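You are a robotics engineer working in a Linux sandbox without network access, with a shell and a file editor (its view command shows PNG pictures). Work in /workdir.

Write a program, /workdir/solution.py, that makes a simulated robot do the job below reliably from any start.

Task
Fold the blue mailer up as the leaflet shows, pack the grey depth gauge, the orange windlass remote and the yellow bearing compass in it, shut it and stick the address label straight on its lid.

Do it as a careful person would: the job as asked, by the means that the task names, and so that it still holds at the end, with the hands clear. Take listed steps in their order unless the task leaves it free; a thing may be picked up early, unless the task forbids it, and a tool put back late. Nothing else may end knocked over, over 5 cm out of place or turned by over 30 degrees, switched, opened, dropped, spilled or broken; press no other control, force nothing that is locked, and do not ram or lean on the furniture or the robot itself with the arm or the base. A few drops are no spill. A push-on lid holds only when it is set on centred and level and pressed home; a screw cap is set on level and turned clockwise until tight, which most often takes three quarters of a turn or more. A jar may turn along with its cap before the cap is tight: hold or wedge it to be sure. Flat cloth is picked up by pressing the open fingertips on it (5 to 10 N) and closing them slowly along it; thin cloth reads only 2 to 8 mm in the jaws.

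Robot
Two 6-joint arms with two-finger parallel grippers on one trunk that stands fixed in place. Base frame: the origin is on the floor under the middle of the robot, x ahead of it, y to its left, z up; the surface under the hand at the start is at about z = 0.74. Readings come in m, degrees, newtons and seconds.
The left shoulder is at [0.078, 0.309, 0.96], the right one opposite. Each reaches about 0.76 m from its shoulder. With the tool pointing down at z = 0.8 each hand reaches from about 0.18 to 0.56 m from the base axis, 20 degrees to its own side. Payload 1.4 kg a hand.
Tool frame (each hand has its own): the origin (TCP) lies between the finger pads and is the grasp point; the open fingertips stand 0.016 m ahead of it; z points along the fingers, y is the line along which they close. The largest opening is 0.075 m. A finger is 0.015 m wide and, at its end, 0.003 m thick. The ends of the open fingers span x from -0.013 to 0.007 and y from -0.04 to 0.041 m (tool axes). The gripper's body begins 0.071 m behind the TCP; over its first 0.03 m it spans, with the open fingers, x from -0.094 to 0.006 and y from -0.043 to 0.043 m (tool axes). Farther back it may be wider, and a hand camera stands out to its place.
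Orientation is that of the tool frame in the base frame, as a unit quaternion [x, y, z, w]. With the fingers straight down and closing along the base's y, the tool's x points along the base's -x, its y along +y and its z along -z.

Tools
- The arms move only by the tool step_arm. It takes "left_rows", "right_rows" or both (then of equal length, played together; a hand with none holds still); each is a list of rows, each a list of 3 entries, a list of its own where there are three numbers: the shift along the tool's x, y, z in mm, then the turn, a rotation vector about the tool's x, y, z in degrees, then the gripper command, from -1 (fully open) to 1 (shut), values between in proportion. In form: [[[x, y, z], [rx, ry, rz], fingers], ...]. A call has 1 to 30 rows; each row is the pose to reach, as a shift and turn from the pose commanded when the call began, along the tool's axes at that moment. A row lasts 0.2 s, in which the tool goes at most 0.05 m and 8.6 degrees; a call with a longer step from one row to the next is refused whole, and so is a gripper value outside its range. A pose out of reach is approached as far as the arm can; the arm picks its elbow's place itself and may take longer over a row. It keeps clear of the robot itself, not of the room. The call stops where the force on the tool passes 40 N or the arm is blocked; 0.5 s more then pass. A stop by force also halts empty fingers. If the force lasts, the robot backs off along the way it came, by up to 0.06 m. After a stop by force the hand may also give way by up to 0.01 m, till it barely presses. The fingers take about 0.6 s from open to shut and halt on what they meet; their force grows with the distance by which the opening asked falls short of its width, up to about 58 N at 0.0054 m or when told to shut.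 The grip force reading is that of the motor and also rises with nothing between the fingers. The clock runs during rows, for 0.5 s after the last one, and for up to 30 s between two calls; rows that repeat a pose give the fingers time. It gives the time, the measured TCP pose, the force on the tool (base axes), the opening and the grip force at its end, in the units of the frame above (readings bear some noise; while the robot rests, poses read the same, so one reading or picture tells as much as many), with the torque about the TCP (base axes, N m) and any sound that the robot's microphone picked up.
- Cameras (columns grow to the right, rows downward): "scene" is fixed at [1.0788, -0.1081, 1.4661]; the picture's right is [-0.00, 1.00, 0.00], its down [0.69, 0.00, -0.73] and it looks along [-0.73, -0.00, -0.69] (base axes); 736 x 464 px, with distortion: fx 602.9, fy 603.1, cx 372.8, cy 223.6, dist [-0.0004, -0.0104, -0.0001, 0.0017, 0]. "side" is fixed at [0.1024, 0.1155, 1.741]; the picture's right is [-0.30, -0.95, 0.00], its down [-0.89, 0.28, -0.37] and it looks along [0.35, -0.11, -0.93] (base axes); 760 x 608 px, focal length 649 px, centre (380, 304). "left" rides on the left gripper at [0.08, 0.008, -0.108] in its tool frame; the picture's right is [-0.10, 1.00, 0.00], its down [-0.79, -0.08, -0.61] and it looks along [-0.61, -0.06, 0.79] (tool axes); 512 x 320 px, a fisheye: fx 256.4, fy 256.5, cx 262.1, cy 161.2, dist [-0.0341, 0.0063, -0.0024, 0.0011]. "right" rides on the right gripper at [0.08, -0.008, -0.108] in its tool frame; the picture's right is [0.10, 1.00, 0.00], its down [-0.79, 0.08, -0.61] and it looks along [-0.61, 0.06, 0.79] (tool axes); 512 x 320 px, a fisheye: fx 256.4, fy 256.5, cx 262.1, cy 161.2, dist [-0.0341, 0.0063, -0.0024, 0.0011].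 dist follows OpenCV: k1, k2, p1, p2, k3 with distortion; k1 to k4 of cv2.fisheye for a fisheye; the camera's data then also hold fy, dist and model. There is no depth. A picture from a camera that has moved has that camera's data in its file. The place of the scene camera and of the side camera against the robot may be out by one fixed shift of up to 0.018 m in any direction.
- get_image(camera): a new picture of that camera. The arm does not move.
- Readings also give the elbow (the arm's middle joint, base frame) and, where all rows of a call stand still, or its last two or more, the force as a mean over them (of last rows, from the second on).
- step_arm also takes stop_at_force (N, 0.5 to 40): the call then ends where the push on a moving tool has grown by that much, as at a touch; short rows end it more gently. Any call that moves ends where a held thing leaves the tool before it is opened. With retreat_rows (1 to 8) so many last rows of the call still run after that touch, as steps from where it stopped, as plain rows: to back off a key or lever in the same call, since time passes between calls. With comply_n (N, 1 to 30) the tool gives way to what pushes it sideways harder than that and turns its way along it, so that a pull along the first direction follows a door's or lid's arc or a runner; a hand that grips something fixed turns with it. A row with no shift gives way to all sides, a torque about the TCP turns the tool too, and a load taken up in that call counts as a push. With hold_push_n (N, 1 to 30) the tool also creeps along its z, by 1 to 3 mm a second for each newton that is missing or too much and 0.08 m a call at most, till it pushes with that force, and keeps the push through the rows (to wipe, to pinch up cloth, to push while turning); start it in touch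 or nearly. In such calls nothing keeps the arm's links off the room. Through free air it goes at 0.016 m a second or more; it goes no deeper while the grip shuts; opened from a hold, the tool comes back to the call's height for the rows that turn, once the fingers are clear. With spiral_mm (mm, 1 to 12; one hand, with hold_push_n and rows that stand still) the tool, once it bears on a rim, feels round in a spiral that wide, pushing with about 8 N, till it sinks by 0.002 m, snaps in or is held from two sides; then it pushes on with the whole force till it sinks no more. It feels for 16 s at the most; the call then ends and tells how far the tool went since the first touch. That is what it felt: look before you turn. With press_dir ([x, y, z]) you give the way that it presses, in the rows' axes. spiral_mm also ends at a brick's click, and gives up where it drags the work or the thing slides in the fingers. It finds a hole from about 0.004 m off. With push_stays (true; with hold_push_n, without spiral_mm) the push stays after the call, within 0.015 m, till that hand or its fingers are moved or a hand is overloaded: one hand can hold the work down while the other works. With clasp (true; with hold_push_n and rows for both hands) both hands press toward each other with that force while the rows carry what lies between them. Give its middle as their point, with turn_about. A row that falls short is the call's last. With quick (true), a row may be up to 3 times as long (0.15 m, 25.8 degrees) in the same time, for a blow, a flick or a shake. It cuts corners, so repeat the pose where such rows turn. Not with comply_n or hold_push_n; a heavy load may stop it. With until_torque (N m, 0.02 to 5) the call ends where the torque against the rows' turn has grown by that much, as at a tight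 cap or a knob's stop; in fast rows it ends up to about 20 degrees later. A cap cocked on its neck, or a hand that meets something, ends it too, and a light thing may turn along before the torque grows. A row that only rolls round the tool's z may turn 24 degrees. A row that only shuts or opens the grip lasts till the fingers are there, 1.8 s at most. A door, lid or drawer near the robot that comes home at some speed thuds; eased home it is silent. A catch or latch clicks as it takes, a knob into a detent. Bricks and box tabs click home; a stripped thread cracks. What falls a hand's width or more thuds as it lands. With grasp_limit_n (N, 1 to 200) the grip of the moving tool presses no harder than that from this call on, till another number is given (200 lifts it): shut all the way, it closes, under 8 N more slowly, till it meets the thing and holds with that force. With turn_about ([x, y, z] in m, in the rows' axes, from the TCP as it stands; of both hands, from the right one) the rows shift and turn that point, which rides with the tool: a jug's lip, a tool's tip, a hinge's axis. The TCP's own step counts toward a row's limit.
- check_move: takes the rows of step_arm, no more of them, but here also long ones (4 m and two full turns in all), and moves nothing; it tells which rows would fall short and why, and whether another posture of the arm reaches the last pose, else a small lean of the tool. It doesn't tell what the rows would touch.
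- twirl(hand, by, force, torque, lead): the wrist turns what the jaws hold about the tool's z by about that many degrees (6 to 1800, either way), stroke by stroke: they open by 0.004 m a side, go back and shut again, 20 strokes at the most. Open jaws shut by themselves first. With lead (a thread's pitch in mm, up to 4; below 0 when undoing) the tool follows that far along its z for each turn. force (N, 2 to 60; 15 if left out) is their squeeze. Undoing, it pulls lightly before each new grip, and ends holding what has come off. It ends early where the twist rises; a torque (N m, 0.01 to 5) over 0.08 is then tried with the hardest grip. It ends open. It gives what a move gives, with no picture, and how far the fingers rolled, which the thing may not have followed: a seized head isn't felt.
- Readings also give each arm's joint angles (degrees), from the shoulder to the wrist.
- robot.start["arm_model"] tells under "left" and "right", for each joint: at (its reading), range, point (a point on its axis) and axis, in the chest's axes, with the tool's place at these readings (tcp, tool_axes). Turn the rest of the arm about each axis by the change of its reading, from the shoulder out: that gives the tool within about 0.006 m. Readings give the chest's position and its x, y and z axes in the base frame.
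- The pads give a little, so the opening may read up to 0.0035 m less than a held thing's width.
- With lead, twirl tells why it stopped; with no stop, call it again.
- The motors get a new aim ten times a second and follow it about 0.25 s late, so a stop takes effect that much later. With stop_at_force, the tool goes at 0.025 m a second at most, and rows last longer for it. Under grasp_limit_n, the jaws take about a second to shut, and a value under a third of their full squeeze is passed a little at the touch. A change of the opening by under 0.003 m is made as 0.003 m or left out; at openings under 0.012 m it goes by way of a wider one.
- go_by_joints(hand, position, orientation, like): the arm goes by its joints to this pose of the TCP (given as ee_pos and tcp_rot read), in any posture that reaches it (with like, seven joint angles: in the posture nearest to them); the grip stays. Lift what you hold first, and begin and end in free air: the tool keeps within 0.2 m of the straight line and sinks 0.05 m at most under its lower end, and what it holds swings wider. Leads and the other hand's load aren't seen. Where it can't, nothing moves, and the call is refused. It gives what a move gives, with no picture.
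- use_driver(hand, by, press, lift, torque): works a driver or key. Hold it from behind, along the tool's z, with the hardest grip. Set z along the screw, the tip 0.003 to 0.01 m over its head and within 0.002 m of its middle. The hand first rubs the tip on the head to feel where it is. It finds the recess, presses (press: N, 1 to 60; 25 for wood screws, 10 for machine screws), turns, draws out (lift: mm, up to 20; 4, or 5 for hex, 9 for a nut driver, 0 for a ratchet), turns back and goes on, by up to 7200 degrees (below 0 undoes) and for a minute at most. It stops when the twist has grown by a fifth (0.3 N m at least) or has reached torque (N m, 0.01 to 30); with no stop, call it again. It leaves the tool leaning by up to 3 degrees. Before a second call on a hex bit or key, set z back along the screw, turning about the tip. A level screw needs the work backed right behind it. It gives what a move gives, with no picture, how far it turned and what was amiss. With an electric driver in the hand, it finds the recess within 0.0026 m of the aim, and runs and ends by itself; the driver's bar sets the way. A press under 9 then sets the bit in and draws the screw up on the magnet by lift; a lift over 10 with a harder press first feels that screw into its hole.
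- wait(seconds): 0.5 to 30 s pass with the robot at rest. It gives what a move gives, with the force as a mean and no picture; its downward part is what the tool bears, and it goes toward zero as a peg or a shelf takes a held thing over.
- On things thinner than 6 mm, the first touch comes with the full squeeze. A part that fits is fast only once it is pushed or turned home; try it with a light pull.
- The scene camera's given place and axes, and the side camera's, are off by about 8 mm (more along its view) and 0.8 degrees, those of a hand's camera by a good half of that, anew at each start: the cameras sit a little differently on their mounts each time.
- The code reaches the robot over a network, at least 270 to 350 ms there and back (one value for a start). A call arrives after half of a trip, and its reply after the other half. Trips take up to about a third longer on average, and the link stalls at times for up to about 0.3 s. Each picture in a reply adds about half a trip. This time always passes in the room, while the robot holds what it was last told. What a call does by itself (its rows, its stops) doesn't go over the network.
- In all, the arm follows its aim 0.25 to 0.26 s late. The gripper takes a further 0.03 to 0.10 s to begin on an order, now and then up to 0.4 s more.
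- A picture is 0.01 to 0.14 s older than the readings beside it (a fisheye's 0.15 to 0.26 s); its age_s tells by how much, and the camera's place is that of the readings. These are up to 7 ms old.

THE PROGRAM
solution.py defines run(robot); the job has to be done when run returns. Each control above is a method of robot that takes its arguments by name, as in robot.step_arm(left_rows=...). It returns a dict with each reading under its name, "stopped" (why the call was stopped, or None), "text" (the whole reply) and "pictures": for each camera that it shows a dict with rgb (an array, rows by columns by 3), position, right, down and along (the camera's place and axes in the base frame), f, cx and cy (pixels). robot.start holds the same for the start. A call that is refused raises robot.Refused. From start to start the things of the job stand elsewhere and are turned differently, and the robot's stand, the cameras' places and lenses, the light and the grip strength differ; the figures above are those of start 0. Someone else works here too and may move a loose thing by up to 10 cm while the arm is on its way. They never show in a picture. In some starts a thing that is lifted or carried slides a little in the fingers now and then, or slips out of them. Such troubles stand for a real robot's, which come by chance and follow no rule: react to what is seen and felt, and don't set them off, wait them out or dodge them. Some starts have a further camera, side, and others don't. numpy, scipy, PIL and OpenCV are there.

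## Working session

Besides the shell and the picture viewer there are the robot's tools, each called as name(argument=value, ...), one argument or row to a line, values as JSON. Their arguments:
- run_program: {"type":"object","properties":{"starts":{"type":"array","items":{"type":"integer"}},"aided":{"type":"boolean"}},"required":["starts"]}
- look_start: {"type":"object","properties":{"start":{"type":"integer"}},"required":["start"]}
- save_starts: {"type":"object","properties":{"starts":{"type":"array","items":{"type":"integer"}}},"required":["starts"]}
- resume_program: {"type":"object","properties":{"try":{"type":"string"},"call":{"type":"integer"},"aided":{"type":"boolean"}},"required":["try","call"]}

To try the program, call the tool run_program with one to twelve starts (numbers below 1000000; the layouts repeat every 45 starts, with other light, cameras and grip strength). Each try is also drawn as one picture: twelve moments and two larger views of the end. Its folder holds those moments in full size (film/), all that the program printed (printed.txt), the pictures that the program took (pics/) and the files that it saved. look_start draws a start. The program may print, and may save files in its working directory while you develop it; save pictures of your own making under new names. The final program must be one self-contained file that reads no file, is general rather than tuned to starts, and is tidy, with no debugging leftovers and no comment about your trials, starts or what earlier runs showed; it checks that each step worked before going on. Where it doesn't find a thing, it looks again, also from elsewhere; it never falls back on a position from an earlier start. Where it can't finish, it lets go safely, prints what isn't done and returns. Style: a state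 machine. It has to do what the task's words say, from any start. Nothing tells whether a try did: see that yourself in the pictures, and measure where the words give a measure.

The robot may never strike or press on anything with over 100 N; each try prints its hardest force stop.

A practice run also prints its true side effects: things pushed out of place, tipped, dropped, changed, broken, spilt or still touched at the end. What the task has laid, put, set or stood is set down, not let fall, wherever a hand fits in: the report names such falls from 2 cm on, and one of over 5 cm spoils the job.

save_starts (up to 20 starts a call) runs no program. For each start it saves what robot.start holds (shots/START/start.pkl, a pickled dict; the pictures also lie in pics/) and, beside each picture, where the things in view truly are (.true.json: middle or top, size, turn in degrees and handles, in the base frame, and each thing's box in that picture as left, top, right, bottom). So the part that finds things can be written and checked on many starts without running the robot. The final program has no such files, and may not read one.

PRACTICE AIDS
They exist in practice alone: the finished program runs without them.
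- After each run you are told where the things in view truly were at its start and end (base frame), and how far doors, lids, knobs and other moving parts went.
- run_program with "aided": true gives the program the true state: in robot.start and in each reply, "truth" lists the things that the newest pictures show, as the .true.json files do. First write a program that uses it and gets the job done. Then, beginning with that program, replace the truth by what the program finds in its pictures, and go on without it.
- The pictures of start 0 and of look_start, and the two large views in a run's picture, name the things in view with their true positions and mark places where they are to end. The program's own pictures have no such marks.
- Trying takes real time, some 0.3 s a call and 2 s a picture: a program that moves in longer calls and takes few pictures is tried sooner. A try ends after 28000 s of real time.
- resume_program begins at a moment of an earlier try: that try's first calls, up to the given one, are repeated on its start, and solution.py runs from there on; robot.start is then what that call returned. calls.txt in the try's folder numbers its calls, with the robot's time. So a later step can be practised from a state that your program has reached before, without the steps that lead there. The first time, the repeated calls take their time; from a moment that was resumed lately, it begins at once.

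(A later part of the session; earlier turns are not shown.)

```bash
cd /workdir/dev && cat p60_hands.py
```

```text
# ---------------------------------------------------------------- choosing hands and places, and doing the folds

ROOMY, TIGHT = 0.7, 0.45
EITHER = (-1, 1)
ANY_LEAN = [(-180, 180), (-50, 50), (-45, 45)]
BACK_EAR_GRIP = [(0.08, 0.115), (0.02, 0.047), (-90, 120), EITHER]
WALL_GRIP = [(-0.042, 0.03), (0.022, 0.045), (-46, 46), EITHER]
FRONT_GRIP = [(-0.08, 0.08), (0.022, 0.04), (-46, 46), EITHER]
ROLL = [(-0.018, 0.018), (0.012, 0.02), (-40, 40), (10, 60), (-40, 40), (-46, 20), (-0.042, -0.015)]


def card_balls(mailer):
    """The mailer's cut edges as balls in its own frame."""
    index = np.flatnonzero(SAMPLE_CUT & ~SAMPLE_SLIT)[::2]
    points = carry(mailer.at(np.eye(4)).frames()[SAMPLE_PANEL[index]], vector(*SAMPLE_PLACE[index].T, CARD / 2))
    return vector(*points.T, CARD / 2)


def hands_for(name):
    """Both hands, first the one on that panel's side."""
    return ('left', 'right') if name.startswith('left') else ('right', 'left')


def either(hands, build, bounds):
    """The options to do one errand with one of these hands."""
    return [[Errand(hand, build, bounds)] for hand in hands]


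class Hands(Workplace):
    """Plans manoeuvres and carries them out.

    An option is a list of errands: the first is to be done now, the others must be possible at the same place.
    """

    def __init__(self, robot):
        super().__init__(robot)
        self.wish = None        # the spot where the mailer had best lie
        self.cramped = False    # whether the last errand found no room, so that another spot is to be tried
        self.locked = []        # the side walls whose tabs are home
        self.unsure = {}        # ranges of the folds that were worked on and are not yet measured
        self.letting_go = None  # the hand that holds the mailer, and its steps to leave it
        self.carrier = None     # the hand that carries an item or the label

    def bearing_down(self, press=15):
        """Makes the errands on which the other hand could hold the mailer still for a worker."""
        def hold(worker):
            pushes = worker().steps
            folds = [step.card.folds for step in pushes][::-2]

            def states():
                return [self.mailer] + [self.mailer.folded(state) for state in folds[::-1]]

            hand = OTHER[worker.hand]
            if not self.locked:
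                return [Errand(hand, lambda *p: bear_down(states(), pushes, press, *p), [
                    (-0.05, 0.06 if self.mailer.folds['back'] > 3 else 0.24), (-0.16, 0.16), (-180, 180), (-40, 40), (0.035, 0.07)])]
            side = hand if hand in self.locked else self.locked[0]
            return [Errand(hand, lambda *p: wall_grip(states(), side, 12, *p), WALL_GRIP),
                    Errand(hand, lambda *p: wall_grip(states(), 'front', 10, *p), FRONT_GRIP)][:len(self.locked)]
        return hold

    def roomiest(self, errands, other, enough=ROOMY):
        """The plan for the first of the errands that has room, else the best one."""
        plans = []
        for errand in errands:
            plans.append(self.plan(errand, other))
            if plans[-1].margin > enough:
                break
        return max(plans, key=lambda plan: plan.margin)

    def team(self, errand, hold):
        """The least margin and the plans of a worker and its helper, who take turns to make room for each other."""
        teams, other = [], None
        for attempt in range(3):
            worker = self.plan(errand, other)
            if worker.margin < 0 and other is None:
                return worker.margin, worker, None
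            helper = self.roomiest(hold(worker), self.sweep(worker))
            teams.append((min(worker.margin, helper.margin), worker, helper))
            if helper.margin > min(teams[0][1].margin - 0.01, ROOMY) and worker.margin > min(teams[0][1].margin - 0.15, ROOMY):
                break
            other = self.sweep(self.roomiest(hold(worker), self.sweep(worker, 0.08)) if attempt == 0 else helper)
        return max(teams, key=lambda team: team[0])

    def choose(self, options, hold=None):
        """The least margin, the errand and the helper's errand of the first option that has room, else of the best."""
        best = (-np.inf,)
        for errand, *others in options:
            if hold:
                margin, worker, helper = self.team(errand, hold)
            else:
                worker, helper = self.plan(errand, self.parked(OTHER[errand.hand])), None
                margin = worker.margin
            margin = min([margin] + [self.plan(other).margin for other in others if margin > 0])
            best = max(best, (margin, worker, helper), key=lambda choice: choice[0])
            if margin > ROOMY:
                break
        return best

    def station(self, errands):
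        """The errands' least margin with the mailer at the spot that suits them best, and that spot."""
        balls, back, start = card_balls(self.mailer), inverse(self.mailer.place), spot_of(self.mailer.place)
        cuts = np.cumsum([3] + [len(errand.bounds) for errand in errands[:-1]])
        lack = min(self.room.gaps(moved_balls(self.mailer.place, balls)).min(), 0)

        def margins(tries):
            spots, *numbers = np.split(tries, cuts, 1)
            places, halfway = on_table(spots), on_table((spots + start) / 2)
            return np.column_stack(
                [self.room.gaps(moved_balls(places, balls)).min(1) / 0.008,
                 (self.room.gaps(moved_balls(halfway, balls)).min(1) - lack) / 0.008 + 1.5]
                + [self.margins(errand.hand, errand.build(*own.T), None, places @ back) for errand, own in zip(errands, numbers)])

        wish = self.wish + self.cramped * self.random.uniform(-1, 1, 3) * (0.04, 0.05, 25)
        bounds = [(0.26, 0.44), (wish[1] - 0.12, wish[1] + 0.1), (-35, 30)]
        best = optimise(lambda tries: merit(margins(tries), -size((tries[:, :3] - wish) / (0.15, 0.5, 80))),
                        *zip(*bounds + [bound for errand in errands for bound in errand.bounds]), self.random, 360, 8)[0]
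        return margins(best[None]).min(), best[:3]

    def way_to(self, spot):
        """Places through which the mailer can slide to a spot, or None."""
        balls, start, share = card_balls(self.mailer), spot_of(self.mailer.place), np.linspace(0, 1, 13)[:, None]

        def places(bends):
            bulge = bends[..., None, :3] * (1 - share) + bends[..., None, 3:] * share
            return on_table(start + share * (spot - start) + 4 * share * (1 - share) * bulge * (0.05, 0.05, 20))

        ends = self.room.gaps(moved_balls(on_table([start, spot]), balls)).min(1)
        wanted = np.minimum(0.006, np.minimum(ends[0] + 0.01 * share, ends[1] + 0.01 * (1 - share)))[:, 0]

        def lack(bends):
            return np.maximum(wanted - self.room.gaps(moved_balls(places(bends), balls)).min(-1), 0).max(-1)

        bends = np.zeros(6)
        if lack(bends) > 0.001:
            bends = optimise(lambda tries: -lack(tries) - 0.0005 * size(tries), [-1] * 6, [1] * 6, self.random, 60, 6)[0]
        return list(places(bends)[2::2]) if lack(bends) < 0.005 else None

    def handles(self):
        """The standing flaps by which the mailer can be slid before it has a finished wall."""
        return [side + ' back ear' for side in ('right', 'left') if 65 < self.mailer.folds[side + ' back ear'] < 110]

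    def slide(self, spot):
        """Slides the mailer to a spot, by a finished wall or else by a standing ear; tells whether it could."""
        way = self.way_to(spot)
        if way is None:
            return False

        def states():
            raised = [shift(0, 0, 0.002) @ place for place in [self.mailer.place] + way]
            return [self.mailer] + [self.mailer.at(place) for place in raised + way[-1:]]

        options = [option for side in self.locked for option in either(
            hands_for(side), lambda *p, side=side: wall_grip(states(), side, 0, *p), WALL_GRIP)]
        options = options or [option for name in self.handles() for option in either(
            hands_for(name), lambda *p, name=name: crank(self.mailer, name, [name], states(), [], 0, *p), BACK_EAR_GRIP)]
        margin, worker, _ = self.choose(options)
        if margin < 0.15:
            return False
        self.park(OTHER[worker.hand])
        steps = self.arrive(worker)
        self.grasp(worker.hand, steps)
        self.motion.move(worker.hand, steps['work'][:-1], speed=0.012, rate=3)
        self.motion.settle([worker.hand])
        self.mailer = steps['work'][-1].card
        self.motion.move(worker.hand, steps['work'][-1:] + steps['leave'], speed=0.015, slips=3)
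        self.look(self.eyes.views(worker.hand, 'scene'), 0.007, 3)
        return True

    def prepare(self, options, hold=None):
        """Plans an errand and its helper, if need be after sliding the mailer to where there is room for them."""
        margin, worker, helper = self.choose(options, hold)
        if margin < TIGHT and (self.locked or self.handles()) and self.mailer.folds['lid'] < 60:
            stations = []
            for errands in options:
                stations.append(self.station(errands))
                if stations[-1][0] > ROOMY:
                    break
            for better, spot in sorted(stations, key=lambda station: -station[0]):
                if better > margin + 0.1 and self.slide(spot):
                    margin, worker, helper = self.choose(options, hold)
                    break
        self.cramped = margin < 0.05
        if self.cramped:
            raise Setback('there is no room for the hands')
        return worker, helper

    def arrive(self, errand, doubts=(), held=None):
        """Takes a hand to the start of its errand, looks at the mailer again, and gives the manoeuvre."""
        first, before = errand()['hover'][0], self.mailer.place
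        self.travel(errand.hand, first.pose, first.told, held)
        self.look(self.eyes.views(errand.hand, 'scene'), doubts=doubts)
        way, angle = apart(before, self.mailer.place)
        if way > 0.012 or angle > 5:
            raise Setback('the mailer has moved')
        steps = errand()
        self.motion.move(errand.hand, steps['hover'])
        self.motion.settle([errand.hand])
        return steps

    def grasp(self, hand, steps, force=25, thinnest=0.001):
        self.motion.move(hand, steps['enter'], speed=0.012)
        for limit in sorted({25, force}) if steps['shut'] else ():
            self.motion.move(hand, steps['shut'], grasp_limit_n=limit)
            if self.arms[hand].opening < thinnest:
                raise Setback('the fingers hold nothing')

    def begin(self, options, hold=None, doubts=()):
        """Plans one of the options, sets the helper on if it has one, and takes the worker to its start."""
        worker, helper = self.prepare(options, hold)
        self.park(worker.hand if helper else OTHER[worker.hand])
        if helper:
            steps = self.arrive(helper)
            self.grasp(helper.hand, steps)
            self.motion.move(helper.hand, steps['work'][-1], speed=0.008)
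            self.letting_go = helper.hand, steps['leave']
        return worker, self.arrive(worker, doubts)

    def let_go(self):
        if self.letting_go:
            (hand, steps), self.letting_go = self.letting_go, None
            self.motion.move(hand, steps, speed=0.015, slips=3)

    def verify(self, hand, expected):
        """Lets go of the mailer and measures the folds that were worked on."""
        self.mailer = self.mailer.folded(expected)
        self.let_go()
        self.measure((hand, OTHER[hand]), self.unsure)
        self.unsure = {}

    def withdraw(self, hand):
        """Frees a hand from whatever it was doing."""
        arm, card = self.arms[hand], self.mailer.frames()
        pose, squeezing = arm.pose, arm.grip < arm.opening - 0.0008
        opening = min(arm.opening + 0.018, OPEN) if squeezing else arm.opening

        def margin(tool):
            posture = Posture(arm, arm.true.solve(tool)[0], opening)
            return min(self.room.margins(posture, card, self.posture(OTHER[hand])).min(), 1.3)

        if squeezing or arm.load.any() or margin(pose) < 1.3:
            ways = [unit(Z * up - pose[:3, 2]) for up in (0, 0.6, 3)]
            away = max((shift(*(0.045 * way)) @ pose for way in ways), key=margin)
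            self.motion.move(hand, [Step(pose, opening)] * 2 + [Step(away, opening)], speed=0.012, slips=3)

    def recover(self):
        """After a setback: takes the hands away and looks how things stand."""
        if self.mailer is None:
            return
        helper, self.letting_go = self.letting_go and self.letting_go[0], None
        free = sorted((hand for hand in SIDE if hand != self.carrier), key=lambda hand: hand == helper)
        for hand in free:
            self.withdraw(hand)
        for hand in free:
            self.park(hand)
        if self.eyes.calibrated:
            middle = carry(self.mailer.place, 0.03 * Z)
            self.look([self.behold(free[self.random.integers(len(free))], middle), self.eyes.view('scene')], 0.01, 4,
                      ranges=self.unsure)
            self.measure(free, self.unsure)
            self.unsure = {}

    def pinch(self, name, along):
        """Creases a flat flap, so that its edge stands off the table."""
        worker, steps = self.begin(self.pinching(name, along))
        hand, rest = worker.hand, self.mailer.folds[name]
        self.unsure = {name: (0, 40)}
        self.motion.move(hand, steps['land'], speed=0.006)
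        self.motion.move(hand, steps['squeeze'], grasp_limit_n=8)
        for part in (steps['lift'][:4], steps['lift'][4:]):
            self.motion.move(hand, part, grasp_limit_n=8, rate=3)
        caught = self.arms[hand].opening > 1.5 * steps['lift'][0].told
        self.motion.wait(10 if caught else 0.5)
        self.motion.move(hand, steps['leave'], grasp_limit_n=200, slips=3)
        self.verify(hand, {name: 0.6 * (rest + worker.numbers[3]) - 7 if caught else rest})

    def pinching(self, name, along):
        return either(hands_for(name), lambda *p: edge_pinch(self.mailer, name, *p), [along, EITHER, (-35, 35), (31, 50)])

    def push_over(self, name, along, top, press):
        """Pushes a creased flap far over, so that it springs back to upright."""
        def states():
            angles = [angle for angle in (35, 55, 75, 95, 115, 130, 139) if self.mailer.folds[name] + 5 < angle < top - 3]
            return [self.mailer] + [self.mailer.folded({name: angle}) for angle in angles + [top, 0.595 * top]]

        worker, steps = self.begin(either(hands_for(name), lambda *p: push(states(), name, *p), [along, (0.016, 0.022)] + 2 * ANY_LEAN),
                                   self.bearing_down(press), {name: 3})
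        hand, ears = worker.hand, [side + ' front ear' for side in SIDE if name == 'front']
        self.unsure = {name: (0, 105)} | dict.fromkeys(ears, (-25, -5))
        self.motion.move(hand, steps['enter'], speed=0.012)
        boost = self.motion.bear(hand, steps['fold'], speed=0.008)
        self.motion.follow({hand: [steps['fold'][-1].boosted(boost)]}, speed=0.008)
        self.motion.wait(12)
        self.motion.move(hand, [step.boosted(min(boost, 1)) for step in steps['leave']], speed=0.015)
        self.verify(hand, {name: 0.595 * top} | dict.fromkeys(ears, -14))

    def cranking(self, name, crease, tops, bounds, hands, end=None, gap=0.022):
        """The options to crank a crease by a flap. A flap that leads another crease is held a little farther in,
        because card that is bent back does not spring back."""
        def build(top, *grip):
            mailer = self.mailer.folded({name: self.mailer.folds[name] + 7 * (name != crease)})
            return stroke(mailer, name, crease, top, springs_to(top) if end is None else end, 5 * (name != crease), *grip, gap=gap)

        return [option for top in tops for option in either(hands, lambda *p, top=top: build(top, *p), bounds)]

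    def crank_over(self, crease, options, doubts, force=200):
        worker, steps = self.begin(options, self.bearing_down(), doubts)
        hand, top = worker.hand, steps['work'][-1].card.folds[crease]
        self.grasp(hand, steps, force)
        self.unsure = {crease: (-20, 110)}
        self.motion.move(hand, steps['work'])
        self.motion.wait(10)
        self.motion.move(hand, steps['ease'] + steps['leave'], speed=0.02, slips=3)
        self.verify(hand, {crease: top if top < self.mailer.folds[crease] else max(0.59 * top - 2, self.mailer.folds[crease])})

    def squeeze_over(self, name, top):
        """Folds a wing far over against the lid, so that it springs back to square."""
        def build(*p):
            return squeeze([self.mailer] + bending(self.mailer, {name: top}, {name: springs_to(top)}), name, *p)

        worker, steps = self.begin(either(hands_for(name), build, [(0.185, 0.215), (0.04, 0.048), (-75, 75), (0, 25), EITHER]),
                                   self.bearing_down(), {name: 3, 'lid': 3})
        hand, count = worker.hand, 1 + int(np.argmax([step.card.folds[name] for step in steps['fold']]))
        self.unsure = {name: (30, 110)}
        self.motion.move(hand, steps['enter'], speed=0.012)
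        self.motion.move(hand, steps['fold'][:count], speed=0.008, slips=3, grasp_limit_n=200)
        self.motion.wait(10)
        self.motion.move(hand, steps['fold'][count:] + steps['leave'], speed=0.012, slips=3)
        self.verify(hand, {name: 0.58 * top})

    def rolling(self, side, folds=()):
        return Errand(side, lambda *p: roll(self.mailer.folded(dict(folds)), side, *p), ROLL)

    def roll_in(self, side, steps):
        """Rolls a side wall in and rocks the palm on it till its tabs click."""
        self.unsure |= {side + ' outer': (0, 90), side + ' top': (0, 90), side + ' inner': (0, 122)}
        self.motion.move(side, steps['enter'], speed=0.012, grasp_limit_n=200)
        for part, speed in (('lift', 0.008), ('spread', 0.004), ('stand', 0.006)):
            self.motion.move(side, steps[part], speed=speed, slips=3)
        self.motion.wait(3)
        clicks = self.motion.clicks
        for part in ('over', 'down'):
            self.motion.move(side, steps[part], speed=0.004, slips=5)
        self.mailer = self.mailer.folded({side + ' outer': 90, side + ' top': 78, side + ' inner': 102})
        self.motion.move(side, steps['lean'], speed=0.008, rate=3, slips=5)
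        for step in steps['seat']:
            self.motion.move(side, step, speed=0.003, slips=5)
        for step in steps['rock']:
            if self.motion.clicks == clicks:
                self.motion.move(side, step, rate=1.5, slips=5)
        self.motion.move(side, steps['leave'], speed=0.015, slips=5)
        if self.motion.clicks == clicks:
            raise Setback(f'the tabs of the {side} wall did not click')
        self.locked.append(side)
        self.unsure = {}
        self.mailer = self.mailer.folded({side + ' front ear': 90, side + ' back ear': 90, 'front': 88.5, 'back': 89})
        self.let_go()
        self.look(self.eyes.views(*SIDE, 'scene'), 0.008, 4, {'lid': 3})
```

```bash
cd /workdir/dev && cat p55_flap.py p56_lid.py
```

```text
# ---------------------------------------------------------------- ways to fold a flap
# Each of these builds a manoeuvre from a few numbers, or a stack of manoeuvres from arrays of them.

FINGER_RIM = np.array([(x, side * np.interp(-z, (-0.016, 0, 0.03, 0.055), (0.0025, 0.004, 0.012, 0.022)), z)
                       for z in np.arange(TIP, -0.05, -0.003) for x in (0.007, z - 0.021) for side in (1, -1)])
CREASE_MOMENTS, TABLE_FRICTION = (0.6, 1.1), 0.6


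def depth_inside(name, points, way=None):
    """How far points of the flat blank lie inside a panel, or how far it is from them to its outline along a way."""
    bounds = BOUNDS[NAMES.index(name)]
    bounds = bounds[size(bounds[:, :2]) > 0]
    depths = bounds[:, 2] - points[..., :2] @ bounds[:, :2].T
    if way is not None:
        depths = depths / np.maximum(way[..., :2] @ bounds[:, :2].T, 0.01)
    return depths.min(-1)


class Flap:
    """A panel's own frame: x runs out from its crease, y along the crease, z out of its inner face."""

    def __init__(self, mailer, name):
        _, point, axis, outline = PANELS[name]
        self.flat = frame(np.array([cross(Z, axis), -axis, Z]).T, point)
        self.frame, self.name = mailer.panel(name) @ self.flat, name
        self.axes, self.run = self.frame[:3, :3], -axis.sum()
        own = (outline - point[:2]) @ self.flat[:2, :2]
        self.length, self.moment = own[:, 0].max(), CREASE_MOMENTS[abs(axis).argmax()] * np.ptp(own[:, 1])
        self.middle = self.run * own[:, 1].mean()

    def point(self, along, out, up=0.0):
        """along is the blank's u or v, whichever runs along the crease."""
        return carry(self.frame, vector(out, self.run * along, up))

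    def folding(self, degrees):
        """The motion of the flap when it is folded further."""
        return hinge(self.frame[:3, 3], -self.axes[:, 1], degrees)

    def inside(self, along, out, way=None):
        return depth_inside(self.name, carry(self.flat, vector(out, self.run * along, 0)),
                            None if way is None else turned(self.flat, way))


def corner(lean):
    """The x of the fingertip's corner that leads when the tool leans about its y."""
    return 0.0005 - 0.0055 * np.tanh(lean / 3)


def sign(x):
    return np.where(x < 0, -1.0, 1.0)


def backed_off(pose, distance):
    return pose @ shift(0, 0, -distance)


def edge_pinch(mailer, name, along, flip, lean, top):
    """Lifts a flap by top degrees: one fingertip bears down on its crease while the other squeezes its edge."""
    flap, flip, press, rest = Flap(mailer.folded({name: 0}), name), sign(flip), 17, mailer.folds[name]
    span = flap.length * math.cos(math.radians(rest)) + 0.004
    touch = [n for n in NAMES if CARRIED[NAMES.index(n), NAMES.index(name)]]

    def step(angle=0, out=0.0, tilt=0, height=0.0, force=0.0, share=0.0, told=None, card=None, opening=span):
        rotation = flap.axes @ turn(Y, math.degrees(CARD / span) + tilt) @ leaning(-90 * flip, 0, lean)
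        foot = flap.point(along, opening - 0.005 + out, height - CARD / 2)
        pose = flap.folding(angle) @ tool_at(rotation, foot, vector(corner(lean), flip * opening / 2, TIP))
        at = carry(pose, vector(corner(lean), flip * opening * (share - 0.5), TIP))
        return Step(pose, opening, -force * Z, at, card, touch, told)

    if rest < 3:
        hover = step(0, 0.005, 3, 0.015, card=mailer)
        land = [step(0, 0.005, 3), step(0, 0.005, 3, 0, 2, 1), step(0, -0.001, 3, 0, 0.5, 1), step(force=3, share=0.5),
                step(force=press, share=0.15, card=mailer)]
    else:
        wide = min(span + 0.01, OPEN)
        hover = step(height=0.015 + flap.length * math.sin(math.radians(rest)), card=mailer, opening=wide)
        land = [step(0, 0, -2, 0.002, opening=wide), step(0, 0, -2, 0.002, press, card=mailer, opening=wide)]
    return Manoeuvre(
        liking=top / 60 - (lean / 50) ** 2, hover=[hover], land=land,
        squeeze=[step(force=press, share=0.15 * (rest < 3), told=span / 2)] * 3,
        lift=[step(top * k / 12, force=press, told=span / 2, card=mailer if k % 6 == 0 else None) for k in range(1, 13)],
        leave=[step(top, force=press / 2, told=OPEN), step(top, told=OPEN, card=mailer),
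               step(top, height=0.035 + 0.6 * flap.length * math.sin(math.radians(rest)), told=OPEN, card=mailer)])


def springs_to(top):
    """Where a crease comes to rest after it was held at top degrees for a while."""
    return 0.59 * top - 4


def bending(mailer, *legs):
    """The mailer's states on the way through these folds, each with the share of its full moment that each crease has."""
    rest, most, now, states = dict(mailer.folds), dict(mailer.folds), mailer.folds, []
    for leg in legs:
        count = 1 + int(max(abs(angle - now[name]) for name, angle in leg.items()) / 24)
        for share in np.arange(1, count + 1) / count:
            state = mailer.folded(now | {name: now[name] + share * (angle - now[name]) for name, angle in leg.items()})
            for name, angle in state.folds.items():
                most[name] = max(most[name], angle)
                rest[name] = min(max(rest[name], springs_to(most[name])), angle)
                state.efforts[name] = (angle - rest[name]) / 42
            states.append(state)
        now = states[-1].folds
    return states


def crank(mailer, name, creases, fold, ease, press, along, out, slant, flip, gap=0.022):
    """Takes a flap by its faces and leads it through the states of fold and of ease, bearing down meanwhile.

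    creases are those that bend, from the flap inward; the last one takes the downward push.
    """
    first, touch, heading = Flap(mailer, name), [name], turn(Z, slant)
    depth = np.clip(first.inside(along, out, heading[..., 0]), 0, 0.06)
    held = tool_at(heading @ turn(Y, 90) @ leaning(90 * sign(flip)), vector(out, first.run * along, 0))

    def step(state, loaded=True, opening=CARD, told=0, back=0.0):
        pose = Flap(state, name).frame @ backed_off(held, back)
        if not loaded:
            return Step(pose, opening, card=state, touch=touch, told=told)
        outer, root = Flap(state, creases[0]), Flap(state, creases[-1])
        at, foot = (f.point((pose[..., :3, 3] - f.frame[:3, 3]) @ f.axes[:, 1] * f.run, 0) for f in (outer, root))
        own, inner = (state.efforts[f.name] * f.moment for f in (outer, root))
        down = -press * max(state.efforts.values()) * Z
        return Step(pose, opening, (inner - own) / root.length * root.axes[:, 2] + down, at, state, touch, told,
                    cross(foot - at, down) - own * outer.axes[:, 1])

    last = (fold + ease)[-1]
    return Manoeuvre(
        margins=[(first.inside(along, out) - 0.008) / 0.005, (0.045 - depth) / 0.015],
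        hover=[Step(first.frame @ backed_off(held, depth + 0.014), gap, card=mailer)],
        enter=[step(mailer, False, gap, gap)], shut=[Step(first.frame @ held, CARD, told=0)] * 2,
        work=[step(state) for state in fold], ease=[step(state) for state in ease],
        leave=[step(last, False, gap, gap, back) for back in (0, 0, depth + 0.016)])


def bearing(flap, rotation, along, depth, clear=0.0):
    """The pose in which the shut fingers bear on a flap's edge or outer face, where they touch, and a margin."""
    local = flap.axes.T @ rotation
    past = local[..., 2, 2] < 0
    down = unit(vector(np.where(past, local[..., 0, 2], -1), 0, local[..., 2, 2] * past))
    away = vector(np.maximum(-down[..., 2], 1e-3), 0, np.minimum(down[..., 0], -0.05))
    tip = vector(flap.length, flap.run * along, 0) + scaled(down, depth)
    rim = (FINGER_RIM - (0, 0, TIP)) @ np.swapaxes(local, -1, -2) + tip[..., None, :]
    needed = np.minimum((-CARD / 2 - rim[..., 2]) / away[..., 2:], (flap.length - rim[..., 0]) / away[..., :1]).max(-1)
    pose = flap.frame @ tool_at(local, tip + scaled(away, needed + clear))
    contact = flap.point(along, flap.length - depth * np.clip(local[..., 2, 2] * 4, 0, 1))
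    return pose, contact, np.minimum((-away[..., 2] - 0.3) / 0.35, (0.02 - needed) / 0.008)


def crease_force(state, name, crease, contact):
    """The force at a point of a panel that just bends a crease."""
    flap, root = Flap(state, name), Flap(state, crease)
    lever = (contact - root.frame[:3, 3]) @ flap.axes[:, 0]
    return scaled(flap.axes[:, 2], root.moment / np.maximum(lever, 0.02))


def push(states, name, along, depth, *angles):
    """Folds a flap through the states with the shut fingers; angles are those of the tool at the start and end.

    The front wall grows stiffer toward the end, where it bends its flat ears back against the side walls.
    """
    begin, end, touch, margins = np.array(angles[:3]), np.array(angles[3:]), [name], []
    folds = [state.folds[name] for state in states]

    def step(state, clear=0.0, effort=0.0):
        share = (state.folds[name] - folds[0]) / (max(folds) - folds[0])
        rotation = states[0].place[:3, :3] @ leaning(*(begin + share * (end - begin)))
        pose, contact, margin = bearing(Flap(state, name), rotation, along, depth, clear)
        margins.append(margin)
        return Step(pose, 0, effort * crease_force(state, name, name, contact), contact, state, touch)

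    enter, leave = step(states[0], 0.006), step(states[-1], 0.008)
    fold = [step(state, 0, min(1, (angle - folds[0]) / 28) + (name == 'front') * max(0, angle - 135) / 7)
            for state, angle in zip(states[:-1], folds)]
    ease = [step(state, 0, (state.folds[name] - folds[-1]) / (max(folds) - folds[-1]))
            for state in states[-3::-1] if state.folds[name] > folds[-1]]
    return Manoeuvre(
        margins=[np.min(margins, 0)], liking=-(abs(end - begin).sum(0) / 300) ** 2,
        hover=[Step(backed_off(enter.pose, depth + 0.014), 0, card=states[0], touch=touch)], enter=[enter], fold=fold,
        leave=ease + [leave, Step(backed_off(leave.pose, depth + 0.016), 0, card=states[-1], touch=touch)])


def roll(mailer, side, along, depth, yaw, first_tilt, first_lean, lean, seat):
    """Raises a side wall by its inner wall, rolls that over the ears and presses its tabs home with the palm."""
    outer, top, inner = touch = [side + part for part in (' outer', ' top', ' inner')]
    flip, margins, base = SIDE[side], [], Flap(mailer.folded({outer: 0}), outer)
    rest, out, tilt = np.array([mailer.folds[name] for name in touch]), 0.04, 26

    def state(folds):
        return mailer.folded(dict(zip(touch, np.maximum(folds, rest))))

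    def raising(folds, share, effort, clear=0.0):
        card = state(folds)
        rotation = (base.axes @ turn(Y, first_tilt + share * (tilt - first_tilt))
                    @ leaning(-90 * flip + yaw * (1 - share), 0, first_lean + share * (lean - first_lean)))
        flap = Flap(card, inner)
        pose, contact, margin = bearing(flap, rotation, along, depth + share * (flap.length - out - depth), clear)
        margins.append(margin)
        return Step(pose, 0, effort * crease_force(card, inner, outer, contact), contact, card, touch)

    def rolling(folds, tilt, opening=None, crease=inner, told=None):
        card = state(folds)
        rotation = base.axes @ turn(Y, tilt) @ leaning(-90 * flip, 0, lean)
        contact = Flap(card, inner).point(along, out, -CARD / 2 - 0.0015)
        force = crease_force(card, inner, crease, contact)
        if opening is None:
            opening = (CARD / 2 - (contact - base.frame[:3, 3]) @ base.axes[:, 0]) / math.cos(math.radians(tilt)) - 0.0015
            force = force * Z
        pose = tool_at(rotation, contact, vector(corner(lean), -flip * (opening / 2 + 0.0015), TIP))
        return Step(pose, opening, force, contact, card, touch, told)

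    def seating(above, force=0.0, cant=0.0, opening=0.016, card=None):
        ridge = base.point(seat, -0.0034, 0.0685 + above)
        pose = tool_at(base.axes @ turn(Y, -cant) @ leaning(-90 * flip, 0, -46), ridge, (0.006, 0, -0.071))
        return Step(pose, opening, -force * Z, ridge, card, touch)

    enter, home = raising((0, 0, 0), 0, 0, 0.006), state((90, 90, 90))
    lift = [raising(folds, share, effort) for folds, share, effort in (
        ((0, 0, 0), 0, 0), ((7, 3, rest[2] + 4), 0.1, 0.7), ((18, 6, rest[2] + 8), 0.25, 1), ((32, 8, 28), 0.5, 1),
        ((48, 8, 30), 0.8, 1), ((64, 8, 30), 1, 1))]
    return Manoeuvre(
        margins=[np.min(margins, 0)], liking=-((lean + 25) / 60) ** 2 - (yaw / 90) ** 2, snug=0.6,
        hover=[Step(backed_off(enter.pose, depth + 0.014), 0, card=mailer, touch=touch)], enter=[enter], lift=lift,
        spread=[rolling((66, 8, 30), tilt, opening, outer) for opening in np.linspace(0, OPEN, 6)],
        stand=[rolling(folds, tilt, OPEN, outer) for folds in ((80, 8, 30), (90, 10, 36), (90, 10, 48))],
        over=[rolling((90, 10, 62), tilt, OPEN), rolling((90, 10, 76), tilt, 0.064), rolling((90, 10, 88), tilt)],
        down=[rolling(folds, less) for folds, less in (((90, 10, 102), 22), ((90, 14, 116), 17), ((90, 26, 122), 11),
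                                                        ((90, 42, 122), 4))],
        lean=[seating(0.014, card=home), seating(0.01, 0, 7)],
        seat=[seating(0.003, 4, 8), seating(0, 12, 8), seating(0, 20, 8, card=home)],
        rock=[step for force, cant, gap in ((22, 13, 0.016), (22, 15, 0.016), (22, 17, 0.016), (28, 15, 0.016), (22, 13, 0.012),
                                            (12, 17, 0.016), (22, 22, 0.018), (32, 13, 0.014))
              for step in (seating(0, force, 5, 0.021), seating(0, force, 5, gap), seating(0, force, cant, gap))],
        leave=[seating(0.006), seating(0.006, opening=0.024), seating(0.075, opening=0.024, card=home)])


def bear_down(states, pushes, press, u, v, yaw, lean, opening):
    """Holds the mailer down with both fingertips on one of the panels that lie flat through all the states.

    Only the friction under the fingertips keeps the worker's pushes from swivelling the mailer about them.
    """
    flat = np.all([state.frames()[:, 2, 2] > 0.99 for state in states], 0)
    panels = [name for name in ('floor', 'back', 'lid', 'left outer', 'right outer') if flat[NAMES.index(name)]]
    pose = states[0].place @ tool_at(leaning(yaw, 0, lean), vector(u, v, CARD), vector(corner(lean), 0, TIP))
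    across = scaled(turned(turn(Z, yaw), Y)[..., :2], opening / 2 + 0.002)
    tips = vector(u, v) + np.array([across, -across])
    inside = np.max([depth_inside(name, tips).min(0) for name in panels], 0)
    swivel = np.max([abs(cross(step.at - pose[..., :3, 3], step.force)[..., 2] + step.moment[2])
                     for step in pushes if step.force[2] > -0.7 * size(step.force)], 0)
    return Manoeuvre(
        margins=[(inside - 0.003) / 0.006, 2 - 2 * swivel / (TABLE_FRICTION * press * opening / 2)], liking=-0.1 * (abs(v) > 0.1),
        hover=[Step(shift(0, 0, 0.025) @ pose, opening, card=states[0])], enter=[Step(pose, opening)], shut=[],
        work=[Step(pose, opening, -press * Z, card=state, touch=panels) for state in states],
        leave=[Step(pose, opening), Step(shift(0, 0, 0.025) @ pose, opening, card=states[-1])])


def wall_grip(states, side, press, along, depth, lean, flip):
    """Takes the mailer by a finished wall, and carries it or holds it down through the states."""
    first, last = states[0], states[-1]
    if side == 'front':
        touch, thick, yaw, spot = [side], CARD, 0, vector(-0.0625, along, 0.07 - depth)
    else:
        touch = [side + part for part in (' outer', ' top', ' inner', ' front ear', ' back ear')]
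        thick, yaw, spot = 0.0095, 90, vector(along, SIDE[side] * 0.1, 0.07 - depth)
    held = tool_at(leaning(yaw + 90 * sign(flip), 0, lean), spot)

    def step(card, opening=thick, told=0, up=0.0, down=0.0):
        return Step(card.place @ shift(0, 0, up) @ held, opening, -down * Z, None, card, touch, told)

    return Manoeuvre(
        liking=-(lean / 60) ** 2,
        hover=[step(first, 0.03, 0.03, depth + 0.02)], enter=[step(first, 0.03, 0.03)], shut=[step(first)] * 2,
        work=[step(state, down=press) for state in states],
        leave=[step(last), step(last, 0.03, 0.03), step(last, 0.03, 0.03), step(last, 0.03, 0.03, depth + 0.02)])


def stroke(mailer, name, crease, top, end, press, *grip, gap=0.022):
    """Cranks a crease to top degrees by a flap, and eases it back to end."""
    states = bending(mailer, {crease: top}, {crease: end})
    count = 1 + int(np.argmax([state.folds[crease] for state in states]))
    return crank(mailer, name, [crease], states[:count], states[count:], press, *grip, gap=gap)


# ---------------------------------------------------------------- ways to close the lid

TUCK_LEVER, LID_LEVER = 0.041, 0.024


def squeeze(states, name, along, out, lean, cant, flip):
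    """Folds one of the lid's flaps far over with one fingertip while the other finger lies behind the lid."""
    flip, touch, base = sign(flip), [name, 'lid'], Flap(states[0].folded({name: 0}), name)
    local = turn(Y, cant) @ turn(Z, lean) @ turn(Y, 90) @ leaning(90 * flip)
    lead = 0.0005 - 0.0055 * np.tanh(local[..., 0, 0] * 20)
    foot = Flap(states[0], 'lid').frame[:3, 3]

    def step(state, clear=0.0, wider=0.0):
        flap, angle = Flap(state, name), state.folds[name]
        contact = flap.point(along, out, -CARD / 2 - clear)
        height = (contact - base.frame[:3, 3]) @ base.axes[:, 2]
        opening = np.maximum((height + CARD / 2 + 0.002) / abs(local[..., 2, 1]) - 0.003 * (angle < 90), 0.006) + wider
        side = flip * (opening / 2 + 0.003 * (angle < 90) - wider / 2)
        pose = tool_at(base.axes @ local, contact, vector(lead, side, TIP))
        way = unit(foot - contact - scaled(Flap(state, 'lid').axes[:, 1], (foot - contact) @ Flap(state, 'lid').axes[:, 1]))
        force = state.efforts[name] * flap.moment / out * math.sin(math.radians(angle)) * (clear == 0)
        return Step(pose, opening, scaled(way if name == 'tuck' else -base.axes[:, 0], force), contact, state, touch)

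    first, last = states[0], states[-1]
    free = step(last, 0.001, 0.014)
    return Manoeuvre(
        margins=[(Flap(first, name).inside(along, out) - 0.008) / 0.005], liking=-(cant / 40) ** 2,
        hover=[step(first, 0.022)], enter=[step(first, 0.005)], fold=[step(state) for state in states[1:-1]],
        leave=[step(last), free, Step(backed_off(free.pose, 0.06), free.opening, card=last, touch=touch)])


def shutting(mailer):
    """The mailer's states while the lid is tipped over, its tuck is bent in, and that is led down behind the front wall."""
    rest, start = mailer.folds['tuck'], mailer.folds['lid']
    over, tuck = max(50, start + 1), 119
    states = bending(mailer, {'lid': max(20, start + 0.5), 'tuck': rest + 5}, {'lid': over, 'tuck': rest + 11},
                     *({'lid': over + 0.5 * k, 'tuck': angle} for k, angle in enumerate((82, 95, 108, tuck), 1)),
                     *({'lid': angle} for angle in (57, 61, 65, 68)), {'lid': 71, 'tuck': tuck - 4})
    for state in states:
        state.lever = np.interp(state.folds['lid'], (60, 71), (TUCK_LEVER, 0.031))
        lid, flap = Flap(state, 'lid'), Flap(state, 'tuck')
        push = 0.7 * state.efforts['tuck'] * flap.moment / state.lever * flap.axes[:, 2]
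        closing = cross(flap.point(0, state.lever) - lid.point(0, 0), push) @ -lid.axes[:, 1]
        state.steadying = max((1.3 * state.efforts['lid'] * lid.moment - closing) / LID_LEVER, 0)
    first = sum(state.folds['tuck'] < rest + 12 for state in states)
    return states[:first], states[first:]


def lead_tuck(mailer, along, first_tilt, last_tilt, lean, flip):
    """One fingertip on the tuck tips the lid over, bends the tuck in and leads it behind the front wall."""
    tipping, leading = shutting(mailer)

    def step(state, clear=0.0):
        flap = Flap(state, 'tuck')
        tilt = first_tilt + np.interp(state.folds['lid'] + state.folds['tuck'], (50, 150), (0, 1)) * (last_tilt - first_tilt)
        rotation = mailer.place[:3, :3] @ turn(Y, -tilt) @ leaning(90 * sign(flip), 0, lean)
        lever = getattr(state, 'lever', TUCK_LEVER)
        contact = flap.point(along, lever, -CARD / 2 - clear)
        edge = 0.002 * np.clip(4 * rotation[..., 1] @ flap.axes[:, 2], -1, 1)
        force = np.zeros(3) if clear else max(0.7 * state.efforts['tuck'] * flap.moment / lever, 2.0) * flap.axes[:, 2]
        return Step(tool_at(rotation, contact, vector(corner(lean), edge, TIP)), 0, force, contact, state, ['tuck'])

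    last = leading[-1]
    return Manoeuvre(
        liking=last_tilt / 100 - (lean / 60) ** 2 - (along / 0.05) ** 2 - (first_tilt / 60) ** 2,
        hover=[step(mailer, 0.02)], enter=[step(mailer, 0.004)], tip=[step(state) for state in tipping],
        lead=[step(state) for state in leading], leave=[step(last, 0.006), step(last, 0.03)], alone=len(tipping) + 1)


def steady(mailer, along, yaw, about_x, about_y):
    """The other hand bears on the lid close to its hinge, which keeps the mailer from sliding away."""
    tipping, leading = shutting(mailer)
    rotation = mailer.place[:3, :3] @ leaning(yaw, about_x, about_y)

    def step(state, clear=0.0, force=0.0):
        lid = Flap(state, 'lid')
        contact = lid.point(along, LID_LEVER, -CARD / 2 - clear)
        lead = np.tanh(8 * lid.axes[:, 2] @ rotation)
        pose = tool_at(rotation, contact, vector(0.0005 + 0.0055 * lead[..., 0], 0.002 * lead[..., 1], TIP))
        return Step(pose, 0, force * lid.axes[:, 2], contact, state, ['lid', 'back'])

    local = Flap(leading[0], 'lid').axes[:, 2] @ rotation
    shut = [mailer.folded({'lid': angle, 'tuck': 180 - angle}) for angle in (81, 90)]
    return Manoeuvre(
        margins=[(local[..., 2] + local[..., 0] - 0.1) / 0.3, (local[..., 2] - 0.55) / 0.2], liking=local[..., 2],
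        hover=[step(tipping[-1], 0.02)], enter=[step(tipping[-1], 0.002)],
        lead=[step(state, 0, state.steadying) for state in leading], hold=[step(leading[-1], 0, 11)],
        press=[step(state, 0, 13) for state in shut], leave=[step(shut[-1]), step(shut[-1], 0.03)])
```

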